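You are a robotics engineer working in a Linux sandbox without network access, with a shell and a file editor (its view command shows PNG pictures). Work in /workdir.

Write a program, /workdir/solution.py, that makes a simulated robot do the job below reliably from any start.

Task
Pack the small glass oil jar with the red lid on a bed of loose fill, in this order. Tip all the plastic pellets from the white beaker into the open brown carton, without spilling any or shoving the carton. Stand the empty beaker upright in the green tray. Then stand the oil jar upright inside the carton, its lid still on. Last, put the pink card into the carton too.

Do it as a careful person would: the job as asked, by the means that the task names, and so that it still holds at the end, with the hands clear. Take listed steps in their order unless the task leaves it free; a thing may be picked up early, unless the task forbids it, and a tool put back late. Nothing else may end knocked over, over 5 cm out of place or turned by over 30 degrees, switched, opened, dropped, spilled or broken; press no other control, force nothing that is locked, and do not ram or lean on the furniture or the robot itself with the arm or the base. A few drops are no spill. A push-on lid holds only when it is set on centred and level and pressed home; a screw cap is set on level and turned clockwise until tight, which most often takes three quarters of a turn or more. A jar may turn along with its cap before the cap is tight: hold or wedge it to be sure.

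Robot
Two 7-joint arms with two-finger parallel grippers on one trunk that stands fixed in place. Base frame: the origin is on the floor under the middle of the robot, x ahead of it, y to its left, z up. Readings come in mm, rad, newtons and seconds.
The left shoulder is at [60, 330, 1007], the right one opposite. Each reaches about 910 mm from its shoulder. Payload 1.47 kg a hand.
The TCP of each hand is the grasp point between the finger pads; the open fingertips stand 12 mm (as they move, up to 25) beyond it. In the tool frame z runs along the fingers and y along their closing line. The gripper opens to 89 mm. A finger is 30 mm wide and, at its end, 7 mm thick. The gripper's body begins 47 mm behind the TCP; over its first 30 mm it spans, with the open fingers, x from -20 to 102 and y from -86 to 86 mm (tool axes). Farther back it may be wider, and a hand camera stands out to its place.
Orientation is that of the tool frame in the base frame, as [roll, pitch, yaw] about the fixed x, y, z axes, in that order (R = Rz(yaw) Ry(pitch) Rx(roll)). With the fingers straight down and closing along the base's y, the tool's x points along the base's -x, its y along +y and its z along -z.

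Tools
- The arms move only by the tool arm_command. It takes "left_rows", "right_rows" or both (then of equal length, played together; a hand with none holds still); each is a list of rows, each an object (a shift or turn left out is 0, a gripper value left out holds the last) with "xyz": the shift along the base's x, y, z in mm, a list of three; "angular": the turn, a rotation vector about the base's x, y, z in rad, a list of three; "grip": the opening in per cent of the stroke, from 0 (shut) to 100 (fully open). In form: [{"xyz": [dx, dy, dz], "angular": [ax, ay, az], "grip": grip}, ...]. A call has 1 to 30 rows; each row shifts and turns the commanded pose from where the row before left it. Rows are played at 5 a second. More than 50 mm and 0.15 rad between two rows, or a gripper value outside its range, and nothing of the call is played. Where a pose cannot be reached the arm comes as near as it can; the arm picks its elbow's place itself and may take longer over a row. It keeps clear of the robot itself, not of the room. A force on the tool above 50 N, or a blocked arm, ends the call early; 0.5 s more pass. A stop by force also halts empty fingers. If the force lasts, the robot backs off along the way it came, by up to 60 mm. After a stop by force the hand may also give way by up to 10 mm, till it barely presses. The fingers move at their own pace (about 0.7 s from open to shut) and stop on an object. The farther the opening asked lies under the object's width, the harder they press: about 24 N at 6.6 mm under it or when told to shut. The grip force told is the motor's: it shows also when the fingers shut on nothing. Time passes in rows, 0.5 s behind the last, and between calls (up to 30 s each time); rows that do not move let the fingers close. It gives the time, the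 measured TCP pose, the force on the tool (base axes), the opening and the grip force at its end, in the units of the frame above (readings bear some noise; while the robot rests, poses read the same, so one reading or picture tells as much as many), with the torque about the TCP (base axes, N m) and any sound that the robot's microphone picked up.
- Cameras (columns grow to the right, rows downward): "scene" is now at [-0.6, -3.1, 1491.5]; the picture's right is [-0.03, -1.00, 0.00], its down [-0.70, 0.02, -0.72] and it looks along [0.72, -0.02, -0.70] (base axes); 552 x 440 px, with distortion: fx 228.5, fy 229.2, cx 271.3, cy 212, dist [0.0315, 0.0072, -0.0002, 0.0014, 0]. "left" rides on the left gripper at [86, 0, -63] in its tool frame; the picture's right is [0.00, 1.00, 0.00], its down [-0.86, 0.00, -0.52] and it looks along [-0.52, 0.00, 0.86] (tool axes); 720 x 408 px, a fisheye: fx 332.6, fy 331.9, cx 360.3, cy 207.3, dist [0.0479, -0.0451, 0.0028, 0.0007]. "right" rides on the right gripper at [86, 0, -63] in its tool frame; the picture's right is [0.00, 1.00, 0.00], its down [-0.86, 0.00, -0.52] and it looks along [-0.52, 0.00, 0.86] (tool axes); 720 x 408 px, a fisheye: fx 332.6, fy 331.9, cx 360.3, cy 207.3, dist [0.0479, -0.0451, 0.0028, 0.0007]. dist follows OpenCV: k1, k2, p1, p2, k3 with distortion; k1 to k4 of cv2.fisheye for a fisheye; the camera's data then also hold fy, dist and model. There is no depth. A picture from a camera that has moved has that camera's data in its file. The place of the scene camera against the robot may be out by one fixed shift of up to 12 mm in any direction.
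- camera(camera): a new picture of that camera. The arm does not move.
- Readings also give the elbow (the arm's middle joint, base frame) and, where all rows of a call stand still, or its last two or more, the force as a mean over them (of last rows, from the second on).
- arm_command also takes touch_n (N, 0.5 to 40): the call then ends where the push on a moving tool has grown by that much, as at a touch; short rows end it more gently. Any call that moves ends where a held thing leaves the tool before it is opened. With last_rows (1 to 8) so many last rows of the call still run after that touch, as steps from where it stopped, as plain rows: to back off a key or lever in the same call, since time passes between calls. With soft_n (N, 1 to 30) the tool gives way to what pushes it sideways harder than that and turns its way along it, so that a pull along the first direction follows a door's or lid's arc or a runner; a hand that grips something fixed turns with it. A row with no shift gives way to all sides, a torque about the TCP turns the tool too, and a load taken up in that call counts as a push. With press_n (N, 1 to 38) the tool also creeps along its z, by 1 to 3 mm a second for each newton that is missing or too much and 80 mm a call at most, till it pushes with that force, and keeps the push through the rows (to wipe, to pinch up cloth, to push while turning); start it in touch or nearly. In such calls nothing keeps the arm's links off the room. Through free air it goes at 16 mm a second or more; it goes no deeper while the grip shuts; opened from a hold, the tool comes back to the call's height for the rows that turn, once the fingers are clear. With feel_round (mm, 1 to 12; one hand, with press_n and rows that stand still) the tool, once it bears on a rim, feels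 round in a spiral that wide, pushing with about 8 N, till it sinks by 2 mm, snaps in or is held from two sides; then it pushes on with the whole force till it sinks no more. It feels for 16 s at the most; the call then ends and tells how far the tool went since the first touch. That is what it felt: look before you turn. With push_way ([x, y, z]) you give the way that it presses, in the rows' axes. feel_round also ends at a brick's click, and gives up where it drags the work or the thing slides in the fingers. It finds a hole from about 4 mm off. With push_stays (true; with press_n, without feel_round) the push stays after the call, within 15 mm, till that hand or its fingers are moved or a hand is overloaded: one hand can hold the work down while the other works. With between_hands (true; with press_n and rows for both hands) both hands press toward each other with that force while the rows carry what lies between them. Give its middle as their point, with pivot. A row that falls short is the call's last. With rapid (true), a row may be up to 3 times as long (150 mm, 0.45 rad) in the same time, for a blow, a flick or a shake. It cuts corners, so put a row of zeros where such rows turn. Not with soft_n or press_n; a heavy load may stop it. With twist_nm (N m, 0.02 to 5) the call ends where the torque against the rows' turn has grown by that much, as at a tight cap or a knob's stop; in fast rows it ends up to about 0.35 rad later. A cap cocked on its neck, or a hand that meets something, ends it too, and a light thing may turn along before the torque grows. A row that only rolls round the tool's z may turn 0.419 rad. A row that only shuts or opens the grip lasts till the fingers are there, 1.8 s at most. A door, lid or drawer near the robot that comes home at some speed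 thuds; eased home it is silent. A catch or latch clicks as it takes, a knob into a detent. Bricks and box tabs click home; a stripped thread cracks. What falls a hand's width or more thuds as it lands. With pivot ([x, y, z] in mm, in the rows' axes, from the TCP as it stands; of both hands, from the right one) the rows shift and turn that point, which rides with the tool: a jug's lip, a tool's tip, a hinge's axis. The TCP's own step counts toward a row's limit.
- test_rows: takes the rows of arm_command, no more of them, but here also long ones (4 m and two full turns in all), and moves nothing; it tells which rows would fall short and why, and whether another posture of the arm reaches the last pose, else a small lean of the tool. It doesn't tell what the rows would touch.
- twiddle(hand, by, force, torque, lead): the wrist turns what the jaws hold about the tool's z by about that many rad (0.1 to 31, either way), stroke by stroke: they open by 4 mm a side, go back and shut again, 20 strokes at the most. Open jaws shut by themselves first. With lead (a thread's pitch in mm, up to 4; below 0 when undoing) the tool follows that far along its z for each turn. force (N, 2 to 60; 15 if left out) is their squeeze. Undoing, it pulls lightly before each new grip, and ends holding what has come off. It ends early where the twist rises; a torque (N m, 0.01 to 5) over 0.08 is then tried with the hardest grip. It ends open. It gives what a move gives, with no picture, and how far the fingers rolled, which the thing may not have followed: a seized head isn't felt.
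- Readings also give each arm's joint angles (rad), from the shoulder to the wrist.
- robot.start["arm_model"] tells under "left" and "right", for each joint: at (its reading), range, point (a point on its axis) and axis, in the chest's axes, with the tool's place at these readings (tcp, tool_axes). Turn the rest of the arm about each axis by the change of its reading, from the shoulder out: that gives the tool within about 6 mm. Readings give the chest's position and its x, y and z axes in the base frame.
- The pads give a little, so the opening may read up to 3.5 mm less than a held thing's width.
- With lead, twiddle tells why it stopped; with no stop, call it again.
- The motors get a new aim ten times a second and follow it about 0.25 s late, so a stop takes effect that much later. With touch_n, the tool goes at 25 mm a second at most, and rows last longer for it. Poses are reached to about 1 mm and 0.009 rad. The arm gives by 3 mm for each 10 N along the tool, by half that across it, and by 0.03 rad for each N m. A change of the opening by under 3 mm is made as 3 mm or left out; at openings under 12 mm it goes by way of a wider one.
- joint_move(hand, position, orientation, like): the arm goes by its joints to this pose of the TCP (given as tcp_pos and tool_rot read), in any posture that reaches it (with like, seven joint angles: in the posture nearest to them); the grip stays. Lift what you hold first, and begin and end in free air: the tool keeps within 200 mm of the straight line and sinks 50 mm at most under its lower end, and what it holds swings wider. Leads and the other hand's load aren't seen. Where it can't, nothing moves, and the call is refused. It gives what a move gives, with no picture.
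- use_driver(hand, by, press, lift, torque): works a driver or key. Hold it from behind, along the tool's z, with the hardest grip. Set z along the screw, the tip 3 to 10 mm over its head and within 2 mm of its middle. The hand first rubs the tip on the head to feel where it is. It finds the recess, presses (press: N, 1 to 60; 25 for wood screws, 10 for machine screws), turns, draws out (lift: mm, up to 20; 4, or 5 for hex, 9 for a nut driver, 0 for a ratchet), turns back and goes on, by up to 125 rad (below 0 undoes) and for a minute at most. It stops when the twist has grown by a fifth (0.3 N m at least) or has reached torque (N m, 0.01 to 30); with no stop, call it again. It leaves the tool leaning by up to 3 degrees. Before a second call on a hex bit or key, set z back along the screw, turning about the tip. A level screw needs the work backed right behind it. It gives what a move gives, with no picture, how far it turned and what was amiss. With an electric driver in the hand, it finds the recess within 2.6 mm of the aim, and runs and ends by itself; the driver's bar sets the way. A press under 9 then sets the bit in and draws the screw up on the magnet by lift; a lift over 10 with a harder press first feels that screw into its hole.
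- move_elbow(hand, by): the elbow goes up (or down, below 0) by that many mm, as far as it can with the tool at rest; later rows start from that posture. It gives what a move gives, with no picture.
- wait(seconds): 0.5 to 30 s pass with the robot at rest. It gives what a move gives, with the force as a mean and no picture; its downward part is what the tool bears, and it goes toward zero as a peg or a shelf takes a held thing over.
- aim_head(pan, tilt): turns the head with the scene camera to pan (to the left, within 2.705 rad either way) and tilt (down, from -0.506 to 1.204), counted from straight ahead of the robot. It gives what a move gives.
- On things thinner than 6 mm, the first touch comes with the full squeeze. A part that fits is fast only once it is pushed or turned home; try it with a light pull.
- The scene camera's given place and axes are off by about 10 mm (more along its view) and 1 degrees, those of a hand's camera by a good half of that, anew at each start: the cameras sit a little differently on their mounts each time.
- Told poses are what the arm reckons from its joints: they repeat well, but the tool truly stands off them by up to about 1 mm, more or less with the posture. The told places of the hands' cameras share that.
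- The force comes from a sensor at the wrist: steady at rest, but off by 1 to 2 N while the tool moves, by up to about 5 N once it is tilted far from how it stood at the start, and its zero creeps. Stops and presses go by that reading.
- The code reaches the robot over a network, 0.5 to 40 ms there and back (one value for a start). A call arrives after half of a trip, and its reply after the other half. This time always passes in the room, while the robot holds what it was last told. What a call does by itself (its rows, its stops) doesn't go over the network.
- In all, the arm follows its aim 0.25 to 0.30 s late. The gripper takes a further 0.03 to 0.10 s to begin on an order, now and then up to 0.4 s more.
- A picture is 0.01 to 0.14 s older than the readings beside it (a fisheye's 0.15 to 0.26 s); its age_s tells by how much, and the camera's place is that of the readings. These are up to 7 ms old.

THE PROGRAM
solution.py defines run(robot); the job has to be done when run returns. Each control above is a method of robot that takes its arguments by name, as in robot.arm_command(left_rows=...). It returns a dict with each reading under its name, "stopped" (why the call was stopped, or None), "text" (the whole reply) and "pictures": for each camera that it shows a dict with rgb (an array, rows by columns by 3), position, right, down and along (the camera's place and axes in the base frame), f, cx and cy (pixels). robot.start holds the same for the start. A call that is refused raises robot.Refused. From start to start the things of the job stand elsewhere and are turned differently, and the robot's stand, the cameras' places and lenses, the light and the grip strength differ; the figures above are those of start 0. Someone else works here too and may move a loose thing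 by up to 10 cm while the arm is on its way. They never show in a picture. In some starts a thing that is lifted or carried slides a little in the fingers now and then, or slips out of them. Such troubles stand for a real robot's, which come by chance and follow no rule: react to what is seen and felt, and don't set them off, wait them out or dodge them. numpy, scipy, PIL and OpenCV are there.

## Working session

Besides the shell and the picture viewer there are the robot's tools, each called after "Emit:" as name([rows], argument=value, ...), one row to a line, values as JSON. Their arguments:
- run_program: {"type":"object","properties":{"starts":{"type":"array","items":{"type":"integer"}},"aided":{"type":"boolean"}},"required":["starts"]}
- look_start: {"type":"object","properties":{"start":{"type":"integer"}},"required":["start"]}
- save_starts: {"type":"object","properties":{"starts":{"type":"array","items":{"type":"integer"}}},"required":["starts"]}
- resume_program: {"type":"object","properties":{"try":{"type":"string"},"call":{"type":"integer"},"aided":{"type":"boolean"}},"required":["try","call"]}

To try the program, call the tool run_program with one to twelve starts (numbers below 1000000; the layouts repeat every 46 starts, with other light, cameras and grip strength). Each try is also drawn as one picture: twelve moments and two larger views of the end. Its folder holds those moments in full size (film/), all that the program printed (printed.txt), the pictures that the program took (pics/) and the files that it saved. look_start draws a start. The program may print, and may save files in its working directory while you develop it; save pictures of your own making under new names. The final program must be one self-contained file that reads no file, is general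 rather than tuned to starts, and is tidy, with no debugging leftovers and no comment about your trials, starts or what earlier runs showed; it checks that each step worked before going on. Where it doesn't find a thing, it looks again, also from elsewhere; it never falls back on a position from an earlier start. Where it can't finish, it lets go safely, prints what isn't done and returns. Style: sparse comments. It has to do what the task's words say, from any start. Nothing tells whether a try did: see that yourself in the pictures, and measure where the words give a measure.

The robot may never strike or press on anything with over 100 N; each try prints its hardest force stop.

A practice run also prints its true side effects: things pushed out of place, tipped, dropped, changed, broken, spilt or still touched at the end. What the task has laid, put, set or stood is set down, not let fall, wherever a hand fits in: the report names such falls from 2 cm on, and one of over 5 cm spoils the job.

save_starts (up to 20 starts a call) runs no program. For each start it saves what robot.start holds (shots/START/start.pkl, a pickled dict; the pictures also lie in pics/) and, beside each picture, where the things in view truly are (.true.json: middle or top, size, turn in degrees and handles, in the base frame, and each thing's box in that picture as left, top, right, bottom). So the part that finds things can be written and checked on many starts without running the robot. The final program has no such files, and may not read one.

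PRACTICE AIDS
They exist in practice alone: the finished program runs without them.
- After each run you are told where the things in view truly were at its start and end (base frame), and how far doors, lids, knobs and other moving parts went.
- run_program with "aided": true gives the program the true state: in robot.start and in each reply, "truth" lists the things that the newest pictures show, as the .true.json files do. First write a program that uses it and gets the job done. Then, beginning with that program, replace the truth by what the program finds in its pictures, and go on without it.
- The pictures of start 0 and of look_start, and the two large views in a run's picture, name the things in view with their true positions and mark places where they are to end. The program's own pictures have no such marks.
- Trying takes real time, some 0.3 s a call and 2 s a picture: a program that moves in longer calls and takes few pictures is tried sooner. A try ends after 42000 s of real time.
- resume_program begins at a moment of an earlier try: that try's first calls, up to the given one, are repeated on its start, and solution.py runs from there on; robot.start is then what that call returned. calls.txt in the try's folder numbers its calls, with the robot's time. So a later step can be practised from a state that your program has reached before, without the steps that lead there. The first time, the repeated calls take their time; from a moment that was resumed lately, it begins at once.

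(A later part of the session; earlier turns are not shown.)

```bash
cd /workdir/dev && cat src/a_head.py src/b_vision.py
```

```text
"""Pour the pellets into the carton, stand the beaker in the tray, pack the jar and the card."""
from contextlib import suppress
from dataclasses import dataclass, replace
from itertools import product

import cv2
import numpy as np
from scipy.ndimage import gaussian_filter1d, maximum_filter1d
from scipy.optimize import least_squares
from scipy.spatial.transform import Rotation

# Sizes of the bench and the things, in mm.
BENCH_Z = 720.0
CARTON = np.array([280.0, 200.0, 120.0])
TRAY = np.array([240.0, 170.0, 35.0])
CARD = np.array([127.0, 76.0, 1.5])
FLOOR = 4.0
BEAKER_R, BEAKER_H, RIM_R = 44.0, 130.0, 43.2
JAR_R, JAR_H, LID_R, LID_H = 28.0, 133.0, 25.5, 8.0

# The edges of a finger that its hand's camera sees, in tool axes; y counts from the pad.
FINGER_EDGES = [((15.25, 7.3, -6), (15.25, 7.3, 8)), ((15.25, 6.6, 9.7), (15.25, 3.8, 9.7)),
                ((10, 0.36, 10.85), (-11, 0.36, 10.85)), ((-15.47, 0.36, 8.8), (-15.47, 0.36, -18)),
                ((7.61, 14.03, -24), (7.61, 14.03, -11))]

UP = np.array([0.0, 0.0, 1.0])
DEG = np.pi / 180


class Trouble(Exception):
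    """A step did not go as planned."""


def heading(yaw):
    yaw = np.asarray(yaw, float)
    return np.stack([np.cos(yaw), np.sin(yaw), 0 * yaw], -1)


def turn(vector):
    return Rotation.from_rotvec(vector).as_matrix()


def turn_between(first, second):
    return Rotation.from_matrix(second @ np.swapaxes(first, -1, -2)).as_rotvec()


def level(point, z):
    point = np.array(point, float)
    point[..., 2] = z
    return point


def norm(vector):
    return np.linalg.norm(vector, axis=-1)


def wrap(angle, period=2 * np.pi):
    return (angle + period / 2) % period - period / 2


@dataclass
class Place:
    """Where a thing stands: the middle of its foot and the heading of its long side."""
    pos: np.ndarray
    yaw: float = 0.0
    doubt: float = 0.0

    def local(self, points):
        return (points - self.pos) @ turn(UP * self.yaw)

    def world(self, points):
        return np.asarray(points, float) @ turn(UP * self.yaw).T + self.pos


def apart(first, second):
    return norm(first.pos - second.pos) + 100 * abs(wrap(first.yaw - second.yaw, np.pi))


# ---------------------------------------------------------------- seeing

class View:
    """One picture with its camera's geometry and white-balanced colours."""

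    def __init__(self, picture, white=None):
        self.rgb = picture["rgb"]
        self.fisheye = picture["model"] == "fisheye"
        self.dist = np.array(picture["dist"], float)
        self.K = np.array([[picture["f"], 0, picture["cx"]], [0, picture["fy"], picture["cy"]], [0, 0, 1]])
        self.told_pos = np.array(picture["position"], float)
        axes = np.stack([picture["right"], picture["down"], picture["along"]], 1)
        self.told_axes = Rotation.from_matrix(axes).as_matrix()
        self.mount(np.zeros(6))
        smooth = cv2.GaussianBlur(self.rgb.astype(np.float32), (0, 0), 0.9) + 3
        self.white = np.median(smooth[smooth.min(2) > 25], 0) if white is None else white
        log = np.log(smooth / self.white)
        self.red, self.blue = log[..., 0] - log[..., 1], log[..., 2] - log[..., 1]
        self.light = np.log((smooth / self.white).mean(2))

    def mount(self, error):
        """Apply the camera's mounting error: a shift and a turn in its own axes."""
        self.pos = self.told_pos + self.told_axes @ error[:3]
        self.axes = self.told_axes @ turn(error[3:])

    def pixels(self, points):
        x, y, z = np.moveaxis((points - self.pos) @ self.axes, -1, 0)
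        k = self.dist
        if self.fisheye:
            off = np.hypot(x, y) + 1e-9
            angle = np.arctan2(off, z)
            gain = angle * np.polyval([k[3], k[2], k[1], k[0], 1], angle ** 2) / off
            u, v, seen = x * gain, y * gain, angle < 1.03
        else:
            a, b = x / np.maximum(z, 1), y / np.maximum(z, 1)
            rr = a * a + b * b
            gain = np.polyval([k[4], k[1], k[0], 1], rr)
            u = a * gain + 2 * k[2] * a * b + k[3] * (rr + 2 * a * a)
            v = b * gain + 2 * k[3] * a * b + k[2] * (rr + 2 * b * b)
            seen = z > 1
        uv = np.stack([u * self.K[0, 0] + self.K[0, 2], v * self.K[1, 1] + self.K[1, 2]], -1)
        return np.where(seen[..., None], uv, -1e3)

    def normals(self, points, ways):
        """The picture's unit normals to lines that run these ways through these points."""
        along = self.pixels(points + 0.2 * ways) - self.pixels(points)
        return along[:, ::-1] * (-1, 1) / (norm(along)[:, None] + 1e-9)

    def on_plane(self, uv, z):
        undistort = cv2.fisheye.undistortPoints if self.fisheye else cv2.undistortPoints
        flat = undistort(np.asarray(uv, float).reshape(-1, 1, 2), self.K, self.dist).reshape(-1, 2)
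        rays = np.c_[flat, np.ones(len(flat))] @ self.axes.T
        return self.pos + rays * (z - self.pos[2]) / np.minimum(rays[:, 2:], -0.02)

    def read(self, image, uv):
        """Values of an image at pixel places; NaN outside it."""
        uv = uv.astype(np.float32)
        return cv2.remap(image.astype(np.float32), uv[..., 0], uv[..., 1], cv2.INTER_LINEAR,
                         borderMode=cv2.BORDER_CONSTANT, borderValue=np.nan)

    def sample(self, image, points):
        return self.read(image, self.pixels(points))

    def grain(self, point):
        """The size of a pixel at that point, in mm."""
        return norm(point - self.pos) / self.K[0, 0]

    def mask(self, colour):
        red, blue = self.red, self.blue
        if colour == "pink":
            found = (red > 0.2) & (red < 0.65) & (blue > np.maximum(0.1, red / 4)) & (blue < red + 0.02)
            found &= self.light > -0.6
        elif colour == "green":
            found = (red < -0.3) & (blue < -0.12) & (blue > red)
        elif colour == "red":
            found = (red > 0.62) & (abs(blue) < 0.28)
        else:
            found = (red > 0.1) & (red < 0.55) & (blue < -0.16) & (blue > -0.3 - 1.2 * red)
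        found = cv2.morphologyEx(found.astype(np.uint8), cv2.MORPH_OPEN, np.ones((3, 3)))
        return cv2.morphologyEx(found, cv2.MORPH_CLOSE, np.ones((3, 3)))


def calibrate(view, light, pos, rot, width):
    """A hand camera's mounting error, from where it shows the open fingers; None if they don't show well."""
    runs = [np.linspace(*ends, 11) for ends in np.array(FINGER_EDGES) + (0, width / 2, 0)]
    edge = np.vstack([run * (1, side, 1) for side in (1, -1) for run in runs]) @ rot.T + pos
    way = np.vstack([np.gradient(run, axis=0) * (side, 1, side) for side in (1, -1) for run in runs]) @ rot.T
    view.mount(np.zeros(6))
    outward = view.normals(edge, way)
    ticks = np.arange(-15, 15.1, 1.25)
    shifts = np.stack(np.meshgrid(ticks, ticks, 2 * ticks), -1).reshape(-1, 3)
    uv = view.pixels(edge - (shifts @ view.axes.T)[:, None])
    rise = view.read(light, uv + 2.5 * outward) - view.read(light, uv - 2.5 * outward)
    usual = np.array([5, 5, 10, 0.008, 0.008, 0.008])
    best, most = None, 0.55
    for shift in shifts[np.argsort(-np.tanh(np.nan_to_num(rise) / 0.3).mean(1))[:6]]:
        error = np.r_[shift, 0, 0, 0]
        for span in (5, 3, 2):
            view.mount(error)
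            lines = view.pixels(edge)[:, None] + outward[:, None] * np.arange(-span, span + 0.01, 0.1)[:, None]
            outer, inner = (np.exp(view.read(light, lines + side * outward[:, None])) for side in (1, -1))
            rise = gaussian_filter1d(np.nan_to_num(outer - inner), 5, axis=1, mode="nearest")
            peak = rise.argmax(1)
            good = (rise.max(1) > 0.04) & (peak % (rise.shape[1] - 1) > 0)
            seen = lines[np.arange(len(peak)), peak]

            def misfit(u):
                view.mount(u)
                return np.r_[((view.pixels(edge) - seen) * outward).sum(1)[good], u / usual]

            fit = least_squares(misfit, error, x_scale=usual, loss="cauchy", f_scale=0.7, max_nfev=15)
            error = fit.x
        agreeing = np.exp(-fit.fun[:-6] ** 2).sum() / len(edge)
        if agreeing > most:
            best, most = error, agreeing
    return best


def grid(place, xs, ys):
    x, y = np.meshgrid(xs, ys, indexing="ij")
    return place.world(np.stack([x, y, 0 * x], -1))


def slab(length, width, z, cut=0.0):
    """The corners of a level rectangle, cut off by so much."""
    corners = [(length / 2 - a, width / 2 - b) for a, b in ((cut, 0), (0, cut))][:1 + (cut > 0)]
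    return np.array([(i * x, j * y, z) for x, y in corners for i in (-1, 1) for j in (-1, 1)])


def circle(radius, count, z=0.0):
    return heading(np.arange(count) * 2 * np.pi / count) * radius + UP * z


SOLIDS = {
    "carton": ("brown", np.vstack([slab(*CARTON[:2], 0), slab(*CARTON)])),
    "tray": ("green", np.vstack([slab(*(TRAY[:2] - 8), 0, 6), slab(*TRAY, 6)])),
    "card": ("pink", slab(*CARD)),
    "jar": ("red", np.vstack([circle(LID_R, 16, JAR_H - LID_H), circle(LID_R, 16, JAR_H - 1.5),
                              circle(LID_R - 1, 16, JAR_H)])),
}


def outline(view, points, z):
    """The outline that these points show to the camera, cast on a level plane."""
    cast = view.pos + (points - view.pos) * ((z - view.pos[2]) / (points[:, 2:] - view.pos[2]))
    return cast[cv2.convexHull(cast[:, :2].astype(np.float32), returnPoints=False).ravel(), :2]


def outside(polygon, points):
    edges = np.roll(polygon, -1, 0) - polygon
    normals = edges[:, ::-1] * (1, -1) / norm(edges)[:, None]
    return (points @ normals.T - (polygon * normals).sum(1)).max(1)


def find_solid(view, name, allowed, foot=BENCH_Z, least=0.6):
    """Fit a thing's outline to the patches of its colour; None unless enough of the outline shows."""
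    colour, shape = SOLIDS[name]
    z = foot + shape[:, 2].mean()
    contours, _ = cv2.findContours(view.mask(colour), cv2.RETR_EXTERNAL, cv2.CHAIN_APPROX_NONE)
    best, best_share = None, least
    for contour in sorted(contours, key=len, reverse=True)[:12]:
        edge = view.on_plane(contour[::1 + len(contour) // 400, 0], z)
        middle = level(edge.mean(0), foot)
        if len(edge) < 15 or not allowed(middle):
            continue
        expected = cv2.contourArea(outline(view, shape + middle, z).astype(np.float32))
        if not 0.35 < cv2.contourArea(edge[:, :2].astype(np.float32)) / expected < 1.5:
            continue
        slant = norm(edge - view.pos) / (view.pos[2] - z)
        grain = view.grain(edge) * np.sqrt(slant)

        def misfit(u):
            off = outside(outline(view, Place(level(u, foot), u[2]).world(shape), z), edge[:, :2]) / grain + 0.5
            return np.where(off > 0, off / np.sqrt(1 + abs(off) / 4), off / np.sqrt(1 + off ** 2 / 3))

        yaws = [0.0] if name == "jar" else np.arange(6) * 30 * DEG
        fits = [least_squares(misfit, level(middle, yaw), x_scale=(1, 1, 0.01), max_nfev=40) for yaw in yaws]
        u = min(fits, key=lambda fit: fit.cost).x
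        place = Place(level(u, foot), 0.0 if name == "jar" else wrap(u[2], np.pi))
        polygon = outline(view, place.world(shape), z)
        closed = np.vstack([polygon, polygon[:1]])
        run = np.r_[0, np.cumsum(norm(np.diff(closed, axis=0)))]
        marks = np.stack([np.interp(np.linspace(0, run[-1], 100), run, c) for c in closed.T], 1)
        gaps = norm(marks[:, None] - edge[None, :, :2])
        slack = np.ptp(shape[:, 0]) * max(0.015, 3 / (view.pos[2] - z))
        share = np.mean((gaps < 2 * grain + np.maximum(slack, slant)).any(1))
        if share > best_share and allowed(place.pos):
            best, best_share = place, share
    return best


def lid_sag(view, foot):
    """How far the lid shows below its place on a jar whose foot is here."""
    red, sags, scores = view.mask("red") * 2.0 - 1, np.arange(0, 70, 2), []
    for sag in sags:
        corners = view.pixels(SOLIDS["jar"][1] + foot - UP * sag).astype(np.int32)
        patch = cv2.fillConvexPoly(np.zeros(red.shape, np.uint8), cv2.convexHull(corners), 1)
        scores.append(red[patch > 0].sum())
    return sags[np.argmax(scores)]


def find_fallen_jar(view, near):
    """An olive body with a red end: the point of its axis in the lid, heading for the foot; None if there is none."""
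    olive = (view.blue < -0.1) & (view.red < 0.03) & (view.red > -0.3)
    along, across = np.arange(25, 125, 4), np.arange(-42, 43, 4)
    weights = np.where(abs(across) < JAR_R, 1 / 14, -1 / 8)
    best, most = None, 0.4
    for lid in view.on_plane(cv2.connectedComponentsWithStats(view.mask("red"))[3], BENCH_Z + JAR_R)[1:]:
        if norm((lid - near)[:2]) < 350:
            for yaw in np.arange(0, 360, 2) * DEG:
                score = np.nan_to_num(view.sample(olive, grid(Place(lid, yaw), along, across))).mean(0) @ weights
                if score > most:
                    best, most = Place(lid, yaw), score
    return best


def find_rim(view, middle, span, allowed):
    """Search a level square about that point for the beaker's bright rim."""
    grain = view.grain(middle)
    step = max(1.0, 0.6 * grain)
    gap = max(4.0, 2.4 * grain)
    pad = int((RIM_R + gap) / step) + 2
    count = int(span / step)
    ticks = np.arange(-count - pad, count + pad + 1) * step
    points = grid(Place(middle), ticks, ticks)
    light = view.sample(view.light, points)

    def shifted(offset):
        i, j = np.rint(offset[:2] / step).astype(int) + pad
        return light[i:i + 2 * count + 1, j:j + 2 * count + 1]

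    score = 0
    for way in circle(1, 40):
        ridge = shifted(way * RIM_R) - np.maximum(shifted(way * (RIM_R - gap)), shifted(way * (RIM_R + gap)))
        score = score + np.nan_to_num(np.clip(ridge, -0.06, 0.1)) / 40
    points = points[pad:-pad, pad:-pad]
    score = np.where(allowed(points), score, -1)
    return points.reshape(-1, 3)[score.argmax()], score.max()


def fit_rim(view, middle, reach=5.0):
    """Refine the middle of a level rim in all three directions; None if too little of it shows."""
    ways, height = circle(1, 90), middle[2]
    for span in (reach, 2.5, 2.0):
        ring = middle + RIM_R * ways
        uv = view.pixels(ring)
        normal = view.normals(ring, np.cross(UP, ways))
        scale = max(1.0, 1.0 / view.grain(middle))
        ticks = np.arange(-(span + 4) * scale, (span + 4) * scale + 0.01, 0.5)
        lines = view.read(view.light, uv[:, None] + normal[:, None] * ticks[:, None])
        lines = gaussian_filter1d(lines, scale, axis=1)
        gap = int(6 * scale)
        ridge = np.nan_to_num(lines[:, gap:-gap] - np.maximum(lines[:, :-2 * gap], lines[:, 2 * gap:]), nan=-1)
        good = ridge.max(1) > 0.03
        if good.mean() < 0.45:
            return None
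        seen = (uv + normal * ticks[gap + ridge.argmax(1), None])[good]

        def misfit(u):
            off = ((view.pixels(u + RIM_R * ways[good]) - seen) * normal[good]).sum(1) / scale
            return np.r_[off, (u[2] - height) / 0.7]

        fit = least_squares(misfit, middle, loss="cauchy", f_scale=0.6, max_nfev=25)
        middle = fit.x
    return middle if np.sum(abs(fit.fun) < 1) > 0.5 * len(ways) else None


def pellets_show(view, foot, yaw):
    """Whether there are round bright spots on the beaker's floor, in the part that is seen along this heading."""
    ticks = np.arange(-40, 40.1, 0.5)
    light = view.sample(np.log(view.rgb.mean(2) + 8), grid(Place(foot + UP * 10, yaw), ticks, ticks))
    light = cv2.GaussianBlur(np.nan_to_num(light, nan=np.nanmedian(light)), (0, 0), 4)
    (xx, xy), (_, yy) = (np.gradient(slope) for slope in np.gradient(light))
    roundness = -(xx + yy) / 2 - np.hypot((xx - yy) / 2, xy)
    x, y = np.meshgrid(ticks, ticks, indexing="ij")
    return roundness[(np.hypot(x, y) < 31) & (x > -8)].max() > 0.008


def edge_scores(view, lines, along, across):
    """For each line and each offset from it, how clearly the picture steps from dark grey to light grey there."""
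    tint = cv2.GaussianBlur(np.hypot(view.red, view.blue), (0, 0), 1.0)
    gap = max(1, round(1.5 * view.grain(lines[0].pos) / (across[1] - across[0])))
    scores = []
    for line in lines:
        light, colour = (view.sample(image, grid(line, along, across)) for image in (view.light, tint))
        inner, outer = light[:, 2 * gap:], light[:, :-2 * gap]
        grey = (colour[:, 2 * gap:] < 0.18) & (colour[:, :-2 * gap] < 0.25)
        rise = np.where(grey, np.tanh((inner - outer) / 0.3) * np.exp(inner / 2), 0)
        scores.append(np.pad(rise.sum(0) / np.maximum(grey.sum(0), len(along) / 2), gap))
    return np.maximum(0, 0.8 * maximum_filter1d(scores, 5, axis=1) + 0.2 * np.array(scores))


def find_edge(views, line, along, across, tilt=0.0):
    """The bench top's edge that these views agree on, near a line with the top on its left; None if none shows."""
    lines = [Place(line.pos, line.yaw + angle * DEG) for angle in np.arange(-tilt, tilt + 0.1, 0.25)]
    scores = np.mean([np.sqrt(edge_scores(view, lines, along, across)) for view in views], 0) ** 2
    i, j = np.unravel_index(scores.argmax(), scores.shape)
    return Place(lines[i].world([0, across[j], 0]), lines[i].yaw) if scores[i, j] > 0.15 else None


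def find_bench(view):
    """Roughly the bench's near corner; its x runs along the front edge and its y along the pillar's side."""
    ahead, across = Place(np.array([500.0, -150.0, BENCH_Z]), -45 * DEG), np.arange(-200, 200, 2)
    front = find_edge([view], ahead, np.arange(-250, 450, 6), across, 15)
    if not front:
        return None
    side = find_edge([view], Place(front.world([-320, 0, 0]), front.yaw - np.pi / 2), np.arange(-300, -10, 4), across)
    return side and Place(side.pos, front.yaw)
```

```bash
cd /workdir/dev && cat src/c_plan.py
```

```text
# ---------------------------------------------------------------- planning

@dataclass
class Key:
    """A pose of the tool on a path, and what may come close on the way to it."""
    pos: np.ndarray
    rot: np.ndarray
    width: float = 89.0
    load: np.ndarray = None
    skip: tuple = ()
    touching: bool = False
    step: float = 20.0


@dataclass
class Route:
    keys: list
    cost: float = 0.0


def tool(yaw, pitch, roll=0.0):
    """A tool heading so, pitched down so; at roll 0 the camera is on top and the jaws close level."""
    flat = np.array([[0.0, 0, 1], [0, -1, 0], [1, 0, 0]])
    return turn(UP * yaw) @ turn([0, pitch, 0]) @ flat @ turn(UP * roll)


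def tip_length(width):
    """How far the fingertips stand beyond the TCP at this opening."""
    return np.sqrt(55 ** 2 - (width / 2 - 8.6) ** 2) - 30


def hand_balls(width, touching):
    """Balls (x, y, z, radius) that cover the hand, in its own axes."""
    half, tip = width / 2, tip_length(width)
    pairs = [(0, half + 12, tip - 41, 16), (0, half + 26, tip - 61, 16), (0, half / 2 + 30, -74, 19),
             (0, 19, -73, 25), (0, 14, -102, 40)]
    if not touching:
        pairs += [(x, half + 4, tip - back, 7) for x in (-8, 8) for back in (6, 20)]
    singles = [(84, 0, -68, 23), (70, 0, -100, 14), (56, 0, -128, 14), (-22, 0, -120, 31), (0, 0, -137, 45),
               (0, 0, -177, 44), (0, 0, -217, 46), (0, 0, -257, 48)]
    return np.array([(x, side * y, z, r) for x, y, z, r in pairs for side in (-1, 1)] + singles, float)


def box(place, size, hollow=False):
    """The distance from an upright box that stands at this place, or from its walls alone."""
    def distance(points):
        local = place.local(points)
        over = abs(local[..., :2]) - np.asarray(size[:2]) / 2
        flat = norm(np.maximum(over, 0)) + np.minimum(over.max(-1), 0)
        return prism(abs(flat + 3) - 3 if hollow else flat, local[..., 2] - size[2])
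    return distance


def post(foot, radius, height):
    return lambda points: prism(norm(points[..., :2] - foot[:2]) - radius, points[..., 2] - foot[2] - height)


def cloud(balls):
    return lambda points: np.min([norm(points - ball[:3]) - ball[3] for ball in balls], 0)


def prism(flat, above):
    return np.hypot(np.maximum(flat, 0), np.maximum(above, 0)) + np.minimum(np.maximum(flat, above), 0)


class Arm:
    """The kinematics of one arm, worked for many postures at once."""

    def __init__(self, start, hand):
        model = start["arm_model"][hand]
        chest, origin = np.array(start["chest axes"]).T, np.array(start["chest position"])
        self.at = np.array(model["at"])
        self.low, self.high = np.array(model["range"]).T
        self.points = np.array(model["point"]) @ chest.T + origin
        self.axes = np.array(model["axis"]) @ chest.T
        self.axes /= norm(self.axes)[:, None]
        self.cross = np.cross(np.eye(3), self.axes[:, None])
        self.tcp = chest @ model["tcp"] + origin
        self.rot = Rotation.from_matrix(chest @ np.array(model["tool_axes"]).T).as_matrix()
        self.outward = np.sign((self.points[4] - self.points[3]) @ self.axes[4])

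    def links(self, q):
        rot, shift = np.tile(np.eye(3), (len(q), 1, 1)), np.zeros((len(q), 3))
        points, axes = [], []
        for point, axis, cross, angle in zip(self.points, self.axes, self.cross, (q - self.at).T[..., None, None]):
            points.append(rot @ point + shift)
            axes.append(rot @ axis)
            rot = rot @ (np.eye(3) + np.sin(angle) * cross + (1 - np.cos(angle)) * (cross @ cross))
            shift = points[-1] - rot @ point
        return rot @ self.tcp + shift, rot @ self.rot, np.stack(points, 1), np.stack(axes, 1)

    def solve(self, q, pos, rot, rounds):
        """Go to the poses by the least joint motion, as the arm does; also tells which were reached."""
        for left in range(rounds, -1, -1):
            now_pos, now_rot, points, axes = self.links(q)
            error = np.c_[(pos - now_pos) / 300, turn_between(now_rot, rot)]
            if not left:
                return q, norm(error) < 0.004
            rates = np.concatenate([np.cross(axes, now_pos[:, None] - points) / 300, axes], 2)
            damping = (1e-4 + 0.02 * norm(error) ** 2)[:, None, None] * np.eye(6)
            step = (rates @ np.linalg.solve(rates.swapaxes(1, 2) @ rates + damping, error[..., None]))[..., 0]
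            q = np.clip(q + step / np.maximum(1, norm(step) / 0.8)[:, None], self.low, self.high)

    def balls(self, q, key):
        pos, rot, points, axes = self.links(q)
        own = hand_balls(key.width, key.touching)
        own = own if key.load is None else np.vstack([own, key.load])
        wrist, back, side = points[:, 5], -self.outward * axes[:, 4], axes[:, 5]
        arm = [(wrist - 12 * side, 52), (wrist + 55 * side, 48), (wrist + 55 * side + 70 * back, 45)]
        arm += [(wrist + length * back, 55) for length in (140, 210, 280)] + [(points[:, 3], 105)]
        centres = np.concatenate([pos[:, None] + own[:, :3] @ rot.swapaxes(1, 2), np.stack([c for c, _ in arm], 1)], 1)
        return centres, np.r_[own[:, 3], [radius for _, radius in arm]]

    def gaps(self, q, key, room):
        """For each posture, the gap to each part of the room."""
        centres, radii = self.balls(q, key)
        return np.stack([(room[name](centres) - radii).min(1) for name in room if name not in key.skip], 1)

    def elbow_rise(self, q):
        """The cosine of the elbow's swivel from its highest place; the arm keeps it above zero."""
        points = self.links(q)[2]
        reach = points[:, 5] - points[:, 1]
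        normal, flat = np.cross(reach, points[:, 3] - points[:, 1]), np.cross(reach, UP)
        return (normal * flat).sum(1) / (norm(normal) * norm(flat) + 1e-9)

    def strain(self, q, key, room):
        """How near postures come to the joints' limits, a stretched or sunken elbow and the room; 1 is too near."""
        margin = np.minimum(np.minimum(q - self.low, self.high - q).min(1), q[:, 5] + 0.05)
        elbow = np.maximum((0.9 - q[:, 3]) / 0.38, (0.6 - self.elbow_rise(q)) / 0.45)
        return np.c_[(0.5 - margin) / 0.33, elbow, (28 - self.gaps(q, key, room)) / 26]

    def trace(self, q, routes, room, borne=-np.inf):
        """Follow each posture's route; gives the end postures and the costs, infinite where it fails.

        On the way to the first key, strains up to those already borne do not bar the route.
        """
        q, worst, alive = q.copy(), np.zeros((len(q), 4)), np.ones(len(q), bool)
        costs = np.array([route.cost for route in routes], float)
        for index, key in enumerate(routes[0].keys):
            pos, rot, _, _ = self.links(q)
            shift = np.array([route.keys[index].pos for route in routes]) - pos
            spin = turn_between(rot, np.array([route.keys[index].rot for route in routes]))
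            count = np.ceil(np.maximum(norm(shift) / 30, norm(spin) / 0.15) + 1e-6)
            for step in range(1, int(count.max()) + 1):
                now = alive & (count >= step)
                if now.any():
                    part = (step / count[now])[:, None]
                    aim = pos[now] + shift[now] * part, turn(spin[now] * part) @ rot[now]
                    new, reached = self.solve(q[now], *aim, 2)
                    rush = (abs(new - q[now]).max(1) - 0.2) / 0.25
                    strain = self.strain(new, key, room)
                    if not index:
                        strain = np.where(strain < borne + 0.05, np.minimum(strain, 0.9), strain)
                    worst[now] = np.maximum(worst[now], np.c_[strain[:, :2], strain[:, 2:].max(1), rush])
                    costs[now] += 0.03 * norm(new - q[now])
                    q[now] = new
                    alive[now] = reached & (worst[now].max(1) < 1)
        return q, np.where(alive, worst ** 2 @ (1, 1, 3, 1) + costs, np.inf)

    def plan(self, stages, room, now, free, rng):
        """Choose one route of each stage, and if free, maybe a new posture to begin in; None if there is no way."""
        beam = [(0.0, None, now, [route]) for route in stages[0]]
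        if free and beam:
            routes = stages[0] * int(np.clip(1500 // len(beam), 8, 100))
            seeds = rng.uniform((-2.2, -1.5, -2.4, 0.8, -2.6, 0.2, -2.6), (2.6, 1.5, 2.4, 2.7, 2.6, 2.4, 2.6),
                                (len(routes), 7))
            seeds[:len(beam)] = now
            starts, reached = self.solve(seeds, np.array([route.keys[0].pos for route in routes]),
                                         np.array([route.keys[0].rot for route in routes]), 16)
            beam += [(0.15 + 0.06 * norm(q - now), q, q, [route])
                     for q, route, ok in zip(starts, routes, reached) if ok]
        for index, stage in enumerate(stages):
            if index:
                beam = [(cost, start, q, done + [route]) for cost, start, q, done in beam for route in stage]
            if not beam:
                return None
            borne = -np.inf if index else self.strain(now[None], stage[0].keys[0], room)
            ends, costs = self.trace(np.array([b[2] for b in beam]), [b[3][-1] for b in beam], room, borne)
            ranked = sorted(((b[0] + cost, b[1], q, b[3]) for b, q, cost in zip(beam, ends, costs) if cost < np.inf),
                            key=lambda b: b[0])
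            beam = []
            for entry in ranked:
                if len(beam) < 36 and all(norm(entry[2] - kept[2]) > 0.4 for kept in beam):
                    beam.append(entry)
        return beam[0] if beam else None

    def swing(self, start, goal, key, room, rng):
        """Postures to pass, joint by joint, from one posture to another through free air; none if there is no way.

        A load stays over the bench if it can.
        """
        part = np.linspace(0, 1, 24)[:, None]
        least = min(25, self.gaps(np.array([start, goal]), key, room).min() - 3)
        searches = [(spread, 30) for spread in (0.0, 0.3, 0.6) if key.load is not None]
        for spread, leeway in searches + [(spread, np.inf) for spread in (0.0, 0.3, 0.6, 1.0, 1.4)]:
            count = 250 if spread else 1
            vias = start + (goal - start) * np.tile([[0.3], [0.7]], (count, 1, 1))
            if spread:
                vias += rng.normal(0, spread, (count, 1, 7)) + rng.normal(0, spread / 3, (count, 2, 7))
                vias = np.clip(vias, self.low + 0.3, self.high - 0.3)
                vias[..., 5] = np.maximum(vias[..., 5], 0.3)
            ends = np.concatenate([np.tile(start, (count, 1, 1)), vias, np.tile(goal, (count, 1, 1))], 1)
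            paths = (ends[:, :-1, None] + np.diff(ends, axis=1)[:, :, None] * part).reshape(-1, 7)
            gaps = self.gaps(paths, key, room).reshape(count, -1)
            rises = self.elbow_rise(paths).reshape(count, -1)
            fit = (gaps.min(1) > least) & (rises.min(1) > min(0.25, rises[0, 0] - 0.05, rises[0, -1] - 0.05))
            overhangs = room["bench"](level(self.links(paths)[0], 0)).reshape(count, -1)
            fit &= overhangs.max(1) < max(0, *overhangs[0, [0, -1]]) + leeway
            lengths = np.where(fit, norm(np.diff(ends, axis=1)).sum(1), np.inf)
            if fit.any():
                return list(ends[lengths.argmin(), 1:]) if spread else [goal]
        return []
```

```bash
cd /workdir/dev && cat src/d_body.py
```

```text
# ---------------------------------------------------------------- moving and looking

THINGS = ("carton", "tray", "beaker", "jar", "card")
OTHER = {"left": "right", "right": "left"}
SIDE = {"left": 1, "right": -1}
CAMERA = np.array([86.0, 0.0, -63.0])
LOOKOUTS = [(320, 380, 1210), (430, 220, 1230), (470, 400, 1130), (300, 150, 1290)]


class Body:
    """The robot's arms and cameras, and what is known of the room."""

    def __init__(self, robot):
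        self.robot = robot
        self.state = dict(robot.start)
        self.rng = np.random.default_rng(1)
        self.arms = {hand: Arm(robot.start, hand) for hand in OTHER}
        self.aims = {hand: self.pose(hand) for hand in OTHER}
        self.white = {hand: View(robot.start["pictures"][hand]).white for hand in OTHER}
        self.mounts = {hand: np.zeros(6) for hand in OTHER}
        self.finger_shots = {hand: [] for hand in OTHER}
        self.held = dict.fromkeys(OTHER)
        self.exits = {hand: [] for hand in OTHER}
        self.bench = None
        self.things = {}
        self.variety = 0.0
        self.leeway = 60.0

    def call(self, control, **arguments):
        try:
            reply = getattr(self.robot, control)(**arguments)
        except self.robot.Refused as refusal:
            raise Trouble(f"{control} was refused: {refusal}")
        self.state.update(reply)
        if any(word in (reply.get("stopped") or "") for word in ("blocked", "limit")):
            self.leeway += 10
        return reply

    def pose(self, hand):
        rot = Rotation.from_euler("xyz", self.state[hand + "_tool_rot"]).as_matrix()
        return np.array(self.state[hand + "_tcp_pos"]), rot

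    def posture(self, hand):
        return np.array(self.state[hand + "_joint angles"])

    def width(self, hand):
        return self.state[hand + "_gripper_width"]

    def room(self, hand):
        """Everything that this arm must keep off, by name."""
        bench, extra = self.bench, 2 * self.leeway
        room = {
            "bench": box(Place(level(bench.world([1500, 600, 0]), 0), bench.yaw), (3000, 1200, BENCH_Z)),
            "pillar": box(Place(level(bench.world([-320, 850, 0]), 0), bench.yaw), (600 + extra, 600 + extra, 3000)),
            "plug": box(Place(bench.world([-5, 618, 0]), bench.yaw), (44, 46, 165)),
            "basket": box(Place(bench.world([795, 447, 0]), bench.yaw + 9 * DEG), (400, 320, 105)),
            "plate": box(Place(np.zeros(3)), (330, 960, 742)),
            "mast": post(np.array([-40.0, 0, 0]), 70, 1600),
            "shoulder": post(level(self.arms[hand].points[0], 0), 62, 1010),
        }
        other = OTHER[hand]
        arm, posture = self.arms[other], self.posture(other)[None]
        centres, radii = arm.balls(posture, Key(*self.pose(other)))
        upper = np.linspace(arm.points[0], arm.links(posture)[2][0, 3], 4)[:3]
        room["other arm"] = cloud(np.r_[np.c_[centres[0], radii + 25][radii >= 23], np.c_[upper, np.full(3, 100)]])
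        room["other shoulder"] = post(level(arm.points[0], 0), 95, 1010)
        for name, place in self.things.items():
            if name == "carton" or name == "tray":
                room[name] = box(place, CARTON if name == "carton" else TRAY, hollow=True)
            elif name != "card" and name not in self.held.values():
                room[name] = post(place.pos, *((BEAKER_R, BEAKER_H) if name == "beaker" else (JAR_R, JAR_H)))
        return room

    def plan(self, hand, stages, free=True):
        if self.variety:
            shuffled = [replace(route, cost=route.cost + self.rng.uniform(0, self.variety)) for route in stages[0]]
            stages = [shuffled, *stages[1:]]
        return self.arms[hand].plan(stages, self.room(hand), self.posture(hand), free, self.rng)

    def begin(self, hand, stages, free=True):
        """Plan the stages, go to where the first begins and give the keys of its route."""
        for _ in range(4):
            best = self.plan(hand, stages, free)
            if not best:
                continue
            _, posture, _, routes = best
            keys = routes[0].keys
            if posture is None:
                self.move(hand, keys[:1])
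                return keys
            if self.transfer(hand, posture, keys[0]):
                return keys
        self.give_up(f"the {hand} arm finds no clear way")

    def give_up(self, why):
        """End a step for want of a way; the next try may pass closer to the pillar."""
        self.leeway = max(0.0, self.leeway - 6)
        raise Trouble(why)

    def transfer(self, hand, goal, key):
        """Swing the arm into another posture through free air; gives whether it got there."""
        key = Key(key.pos, key.rot, max(key.width, self.width(hand)), key.load)
        stops = self.arms[hand].swing(self.posture(hand), goal, key, self.room(hand), self.rng)
        return bool(stops) and all(self.hop(hand, self.posture(hand), stop) for stop in stops)

    def hop(self, hand, start, goal):
        """Turn the joints evenly from one posture to another, in parts if the way is long, bent or refused."""
        pos, rot, _, _ = self.arms[hand].links(np.linspace(start, goal, 9))
        bend, length = pos - np.linspace(pos[0], pos[-1], 9), norm(goal - start)
        if length < 1.25 and norm(bend).max() < 50 and bend[:, 2].min() > -20:
            try:
                reply = self.call("joint_move", hand=hand, position=pos[-1].tolist(), like=goal.tolist(),
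                                  orientation=Rotation.from_matrix(rot[-1]).as_euler("xyz").tolist())
            except Trouble:
                if length < 0.3:
                    return False
            else:
                self.aims[hand] = self.pose(hand) if reply["stopped"] else (pos[-1], rot[-1])
                if reply["stopped"]:
                    raise Trouble(reply["stopped"])
                return abs(self.posture(hand) - goal).max() < 0.5
        stops = np.linspace(start, goal, max(3, 2 + int(length / 1.2)))
        return all(self.hop(hand, *pair) for pair in zip(stops, stops[1:]))

    def move(self, hand, keys, step=32.0, swivel=0.12, **options):
        """Go straight from key to key. Gives whether a touch that was asked for ended the move."""
        pos, rot = self.aims[hand]
        steps = []
        for key in keys:
            change = np.r_[key.pos - pos, turn_between(rot, key.rot)]
            count = int(np.ceil(max(norm(change[:3]) / step, norm(change[3:]) / swivel, 1)))
            steps += [change / count] * count
            pos, rot = key.pos, key.rot
        if step > 12:
            steps = [steps[0] / 3, steps[0] * 2 / 3] + steps[1:]
            steps = steps[:-1] + [steps[-1] * 2 / 3, steps[-1] / 3]
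        rows = [{"xyz": change[:3].tolist(), "angular": change[3:].tolist()} for change in steps]
        for first in range(0, len(rows), 30):
            stopped = self.call("arm_command", **{hand + "_rows": rows[first:first + 30]}, **options)["stopped"]
            if stopped:
                self.aims[hand] = self.pose(hand)
                if "touch_n" in options and "as much as was asked" in stopped:
                    return True
                raise Trouble(stopped)
        now_pos, now_rot = self.pose(hand)
        astray = norm(now_pos - pos) > 6 or norm(turn_between(now_rot, rot)) > 0.06
        self.aims[hand] = (now_pos, now_rot) if astray else (pos, rot)
        if astray:
            self.leeway += 10 * (norm(self.state[hand + "_force"]) > 10)
            raise Trouble(f"the {hand} hand fell short")
        return False

    def shift(self, hand, by, **options):
        pos, rot = self.aims[hand]
        return self.move(hand, [Key(pos + by, rot)], **options)

    def grip(self, hand, width):
        """Drive the jaws toward this opening and give the opening that results."""
        self.call("arm_command", **{hand + "_rows": [{"grip": min(100.0, width / 0.888)}, {}]})
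        return self.width(hand)

    def leave(self, hand):
        """Take the way out that was noted on the way in."""
        while self.exits[hand]:
            key = self.exits[hand].pop()
            self.move(hand, [key], step=key.step, swivel=min(0.12, key.step / 100))

    def develop(self, hand, picture):
        view = View(picture, self.white[hand])
        shots = self.finger_shots[hand]
        if self.width(hand) > 88 and len(shots) < 5 and not self.exits[hand]:
            shots.append(view.light)
            error = calibrate(view, np.mean(shots, 0), *self.pose(hand), self.width(hand))
            self.mounts[hand] = self.mounts[hand] if error is None else error
        view.mount(self.mounts[hand])
        return view

    def look(self, hand):
        self.call("wait", seconds=0.5)
        return self.develop(hand, self.call("camera", camera=hand)["pictures"][hand])

    def find(self, view, name, anywhere):
        """Where the picture shows a thing on the bench, near its last place unless anywhere will do; else None."""
        last = self.things.get(name)
        foot = last.pos[2] if last else BENCH_Z
        middle, span = (last.pos, 160) if last and not anywhere else (level(self.bench.world([450, 300, 0]), foot), 600)

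        def allowed(points):
            x, y, _ = np.moveaxis(self.bench.local(points), -1, 0)
            return (x > -20) & (x < 1100) & (y > -40) & (y < 750) & (norm((points - middle)[..., :2]) < span)

        if name != "beaker":
            return find_solid(view, name, allowed, foot)
        rim, score = find_rim(view, middle + UP * BEAKER_H, min(span, 450), allowed)
        rim = fit_rim(view, rim) if score > 0.015 else None
        return None if rim is None else Place(level(rim, foot))

    def notice(self, view, names=THINGS, anywhere=False):
        """Update the places of the things that a picture shows, and give their names."""
        seen = []
        for name in names:
            place = None if name in self.held.values() else self.find(view, name, anywhere)
            if place:
                place.doubt = 1.5 + 0.012 * norm(place.pos - view.pos) ** 2 / max(view.pos[2] - place.pos[2], 50)
                last = self.things.get(name, place)
                if place.doubt < 1.3 * last.doubt or apart(place, last) > 2 * place.doubt:
                    self.things[name] = place
                seen.append(name)
        return seen

    def see(self, name, hand):
        """A thing's place, confirmed by a new picture from this hand."""
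        if name not in self.notice(self.look(hand)):
            raise Trouble(f"the {name} is not where it was")
        return self.things[name]

    def headings(self, hand, point, reach, step):
        """Headings to both sides of the one that leads from this hand's shoulder to the point."""
        way = point - self.arms[hand].points[0]
        return np.arctan2(way[1], way[0]) + np.arange(-reach, reach + 1, step) * DEG

    def look_down(self, hand, point, height):
        """Take a picture from straight above a point; gives it and the names of the things it shows."""
        routes = []
        for yaw in self.headings(hand, point, 90, 30):
            for roll, pitch in ((0, 52), (np.pi, 122)):
                rot = tool(yaw, pitch * DEG, roll)
                routes.append(Route([Key(point + UP * height - rot @ CAMERA, rot)]))
        self.begin(hand, [routes])
        view = self.look(hand)
        return view, self.notice(view)

    def stand_by(self, hand, target, lookout=0):
        """Hold a hand high on its own side, with its camera facing the target."""
        routes = []
        for back in (0, 60, 120):
            eye = np.array(LOOKOUTS[lookout]) * (1, SIDE[hand], 1) + np.array([-0.5, 0.5 * SIDE[hand], 0.7]) * back
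            sight = target - eye
            pitch = np.arctan2(-sight[2], norm(sight[:2])) + 35 * DEG
            rot = tool(np.arctan2(sight[1], sight[0]), pitch, np.pi)
            routes.append(Route([Key(eye - rot @ CAMERA, rot)], back / 200))
        self.begin(hand, [routes])

    def search(self, name, hands):
        """A thing's present place, seen by these hands from where they are or else from other lookouts."""
        if any(name in self.notice(self.look(hand)) for hand in hands):
            return self.things[name]
        last = self.things.get(name)
        for lookout in (1, 2, 3, 0):
            for hand in hands:
                target = last.pos if last else self.bench.world([400 - 200 * SIDE[hand], 250 + 150 * SIDE[hand], 0])
                try:
                    self.stand_by(hand, target, lookout)
                except Trouble:
                    continue
                found = self.notice(self.look(hand), [name], anywhere=True)
                self.stand_by(hand, target)
                if found:
                    return self.things[name]
        raise Trouble(f"the {name} is nowhere to be seen")
```

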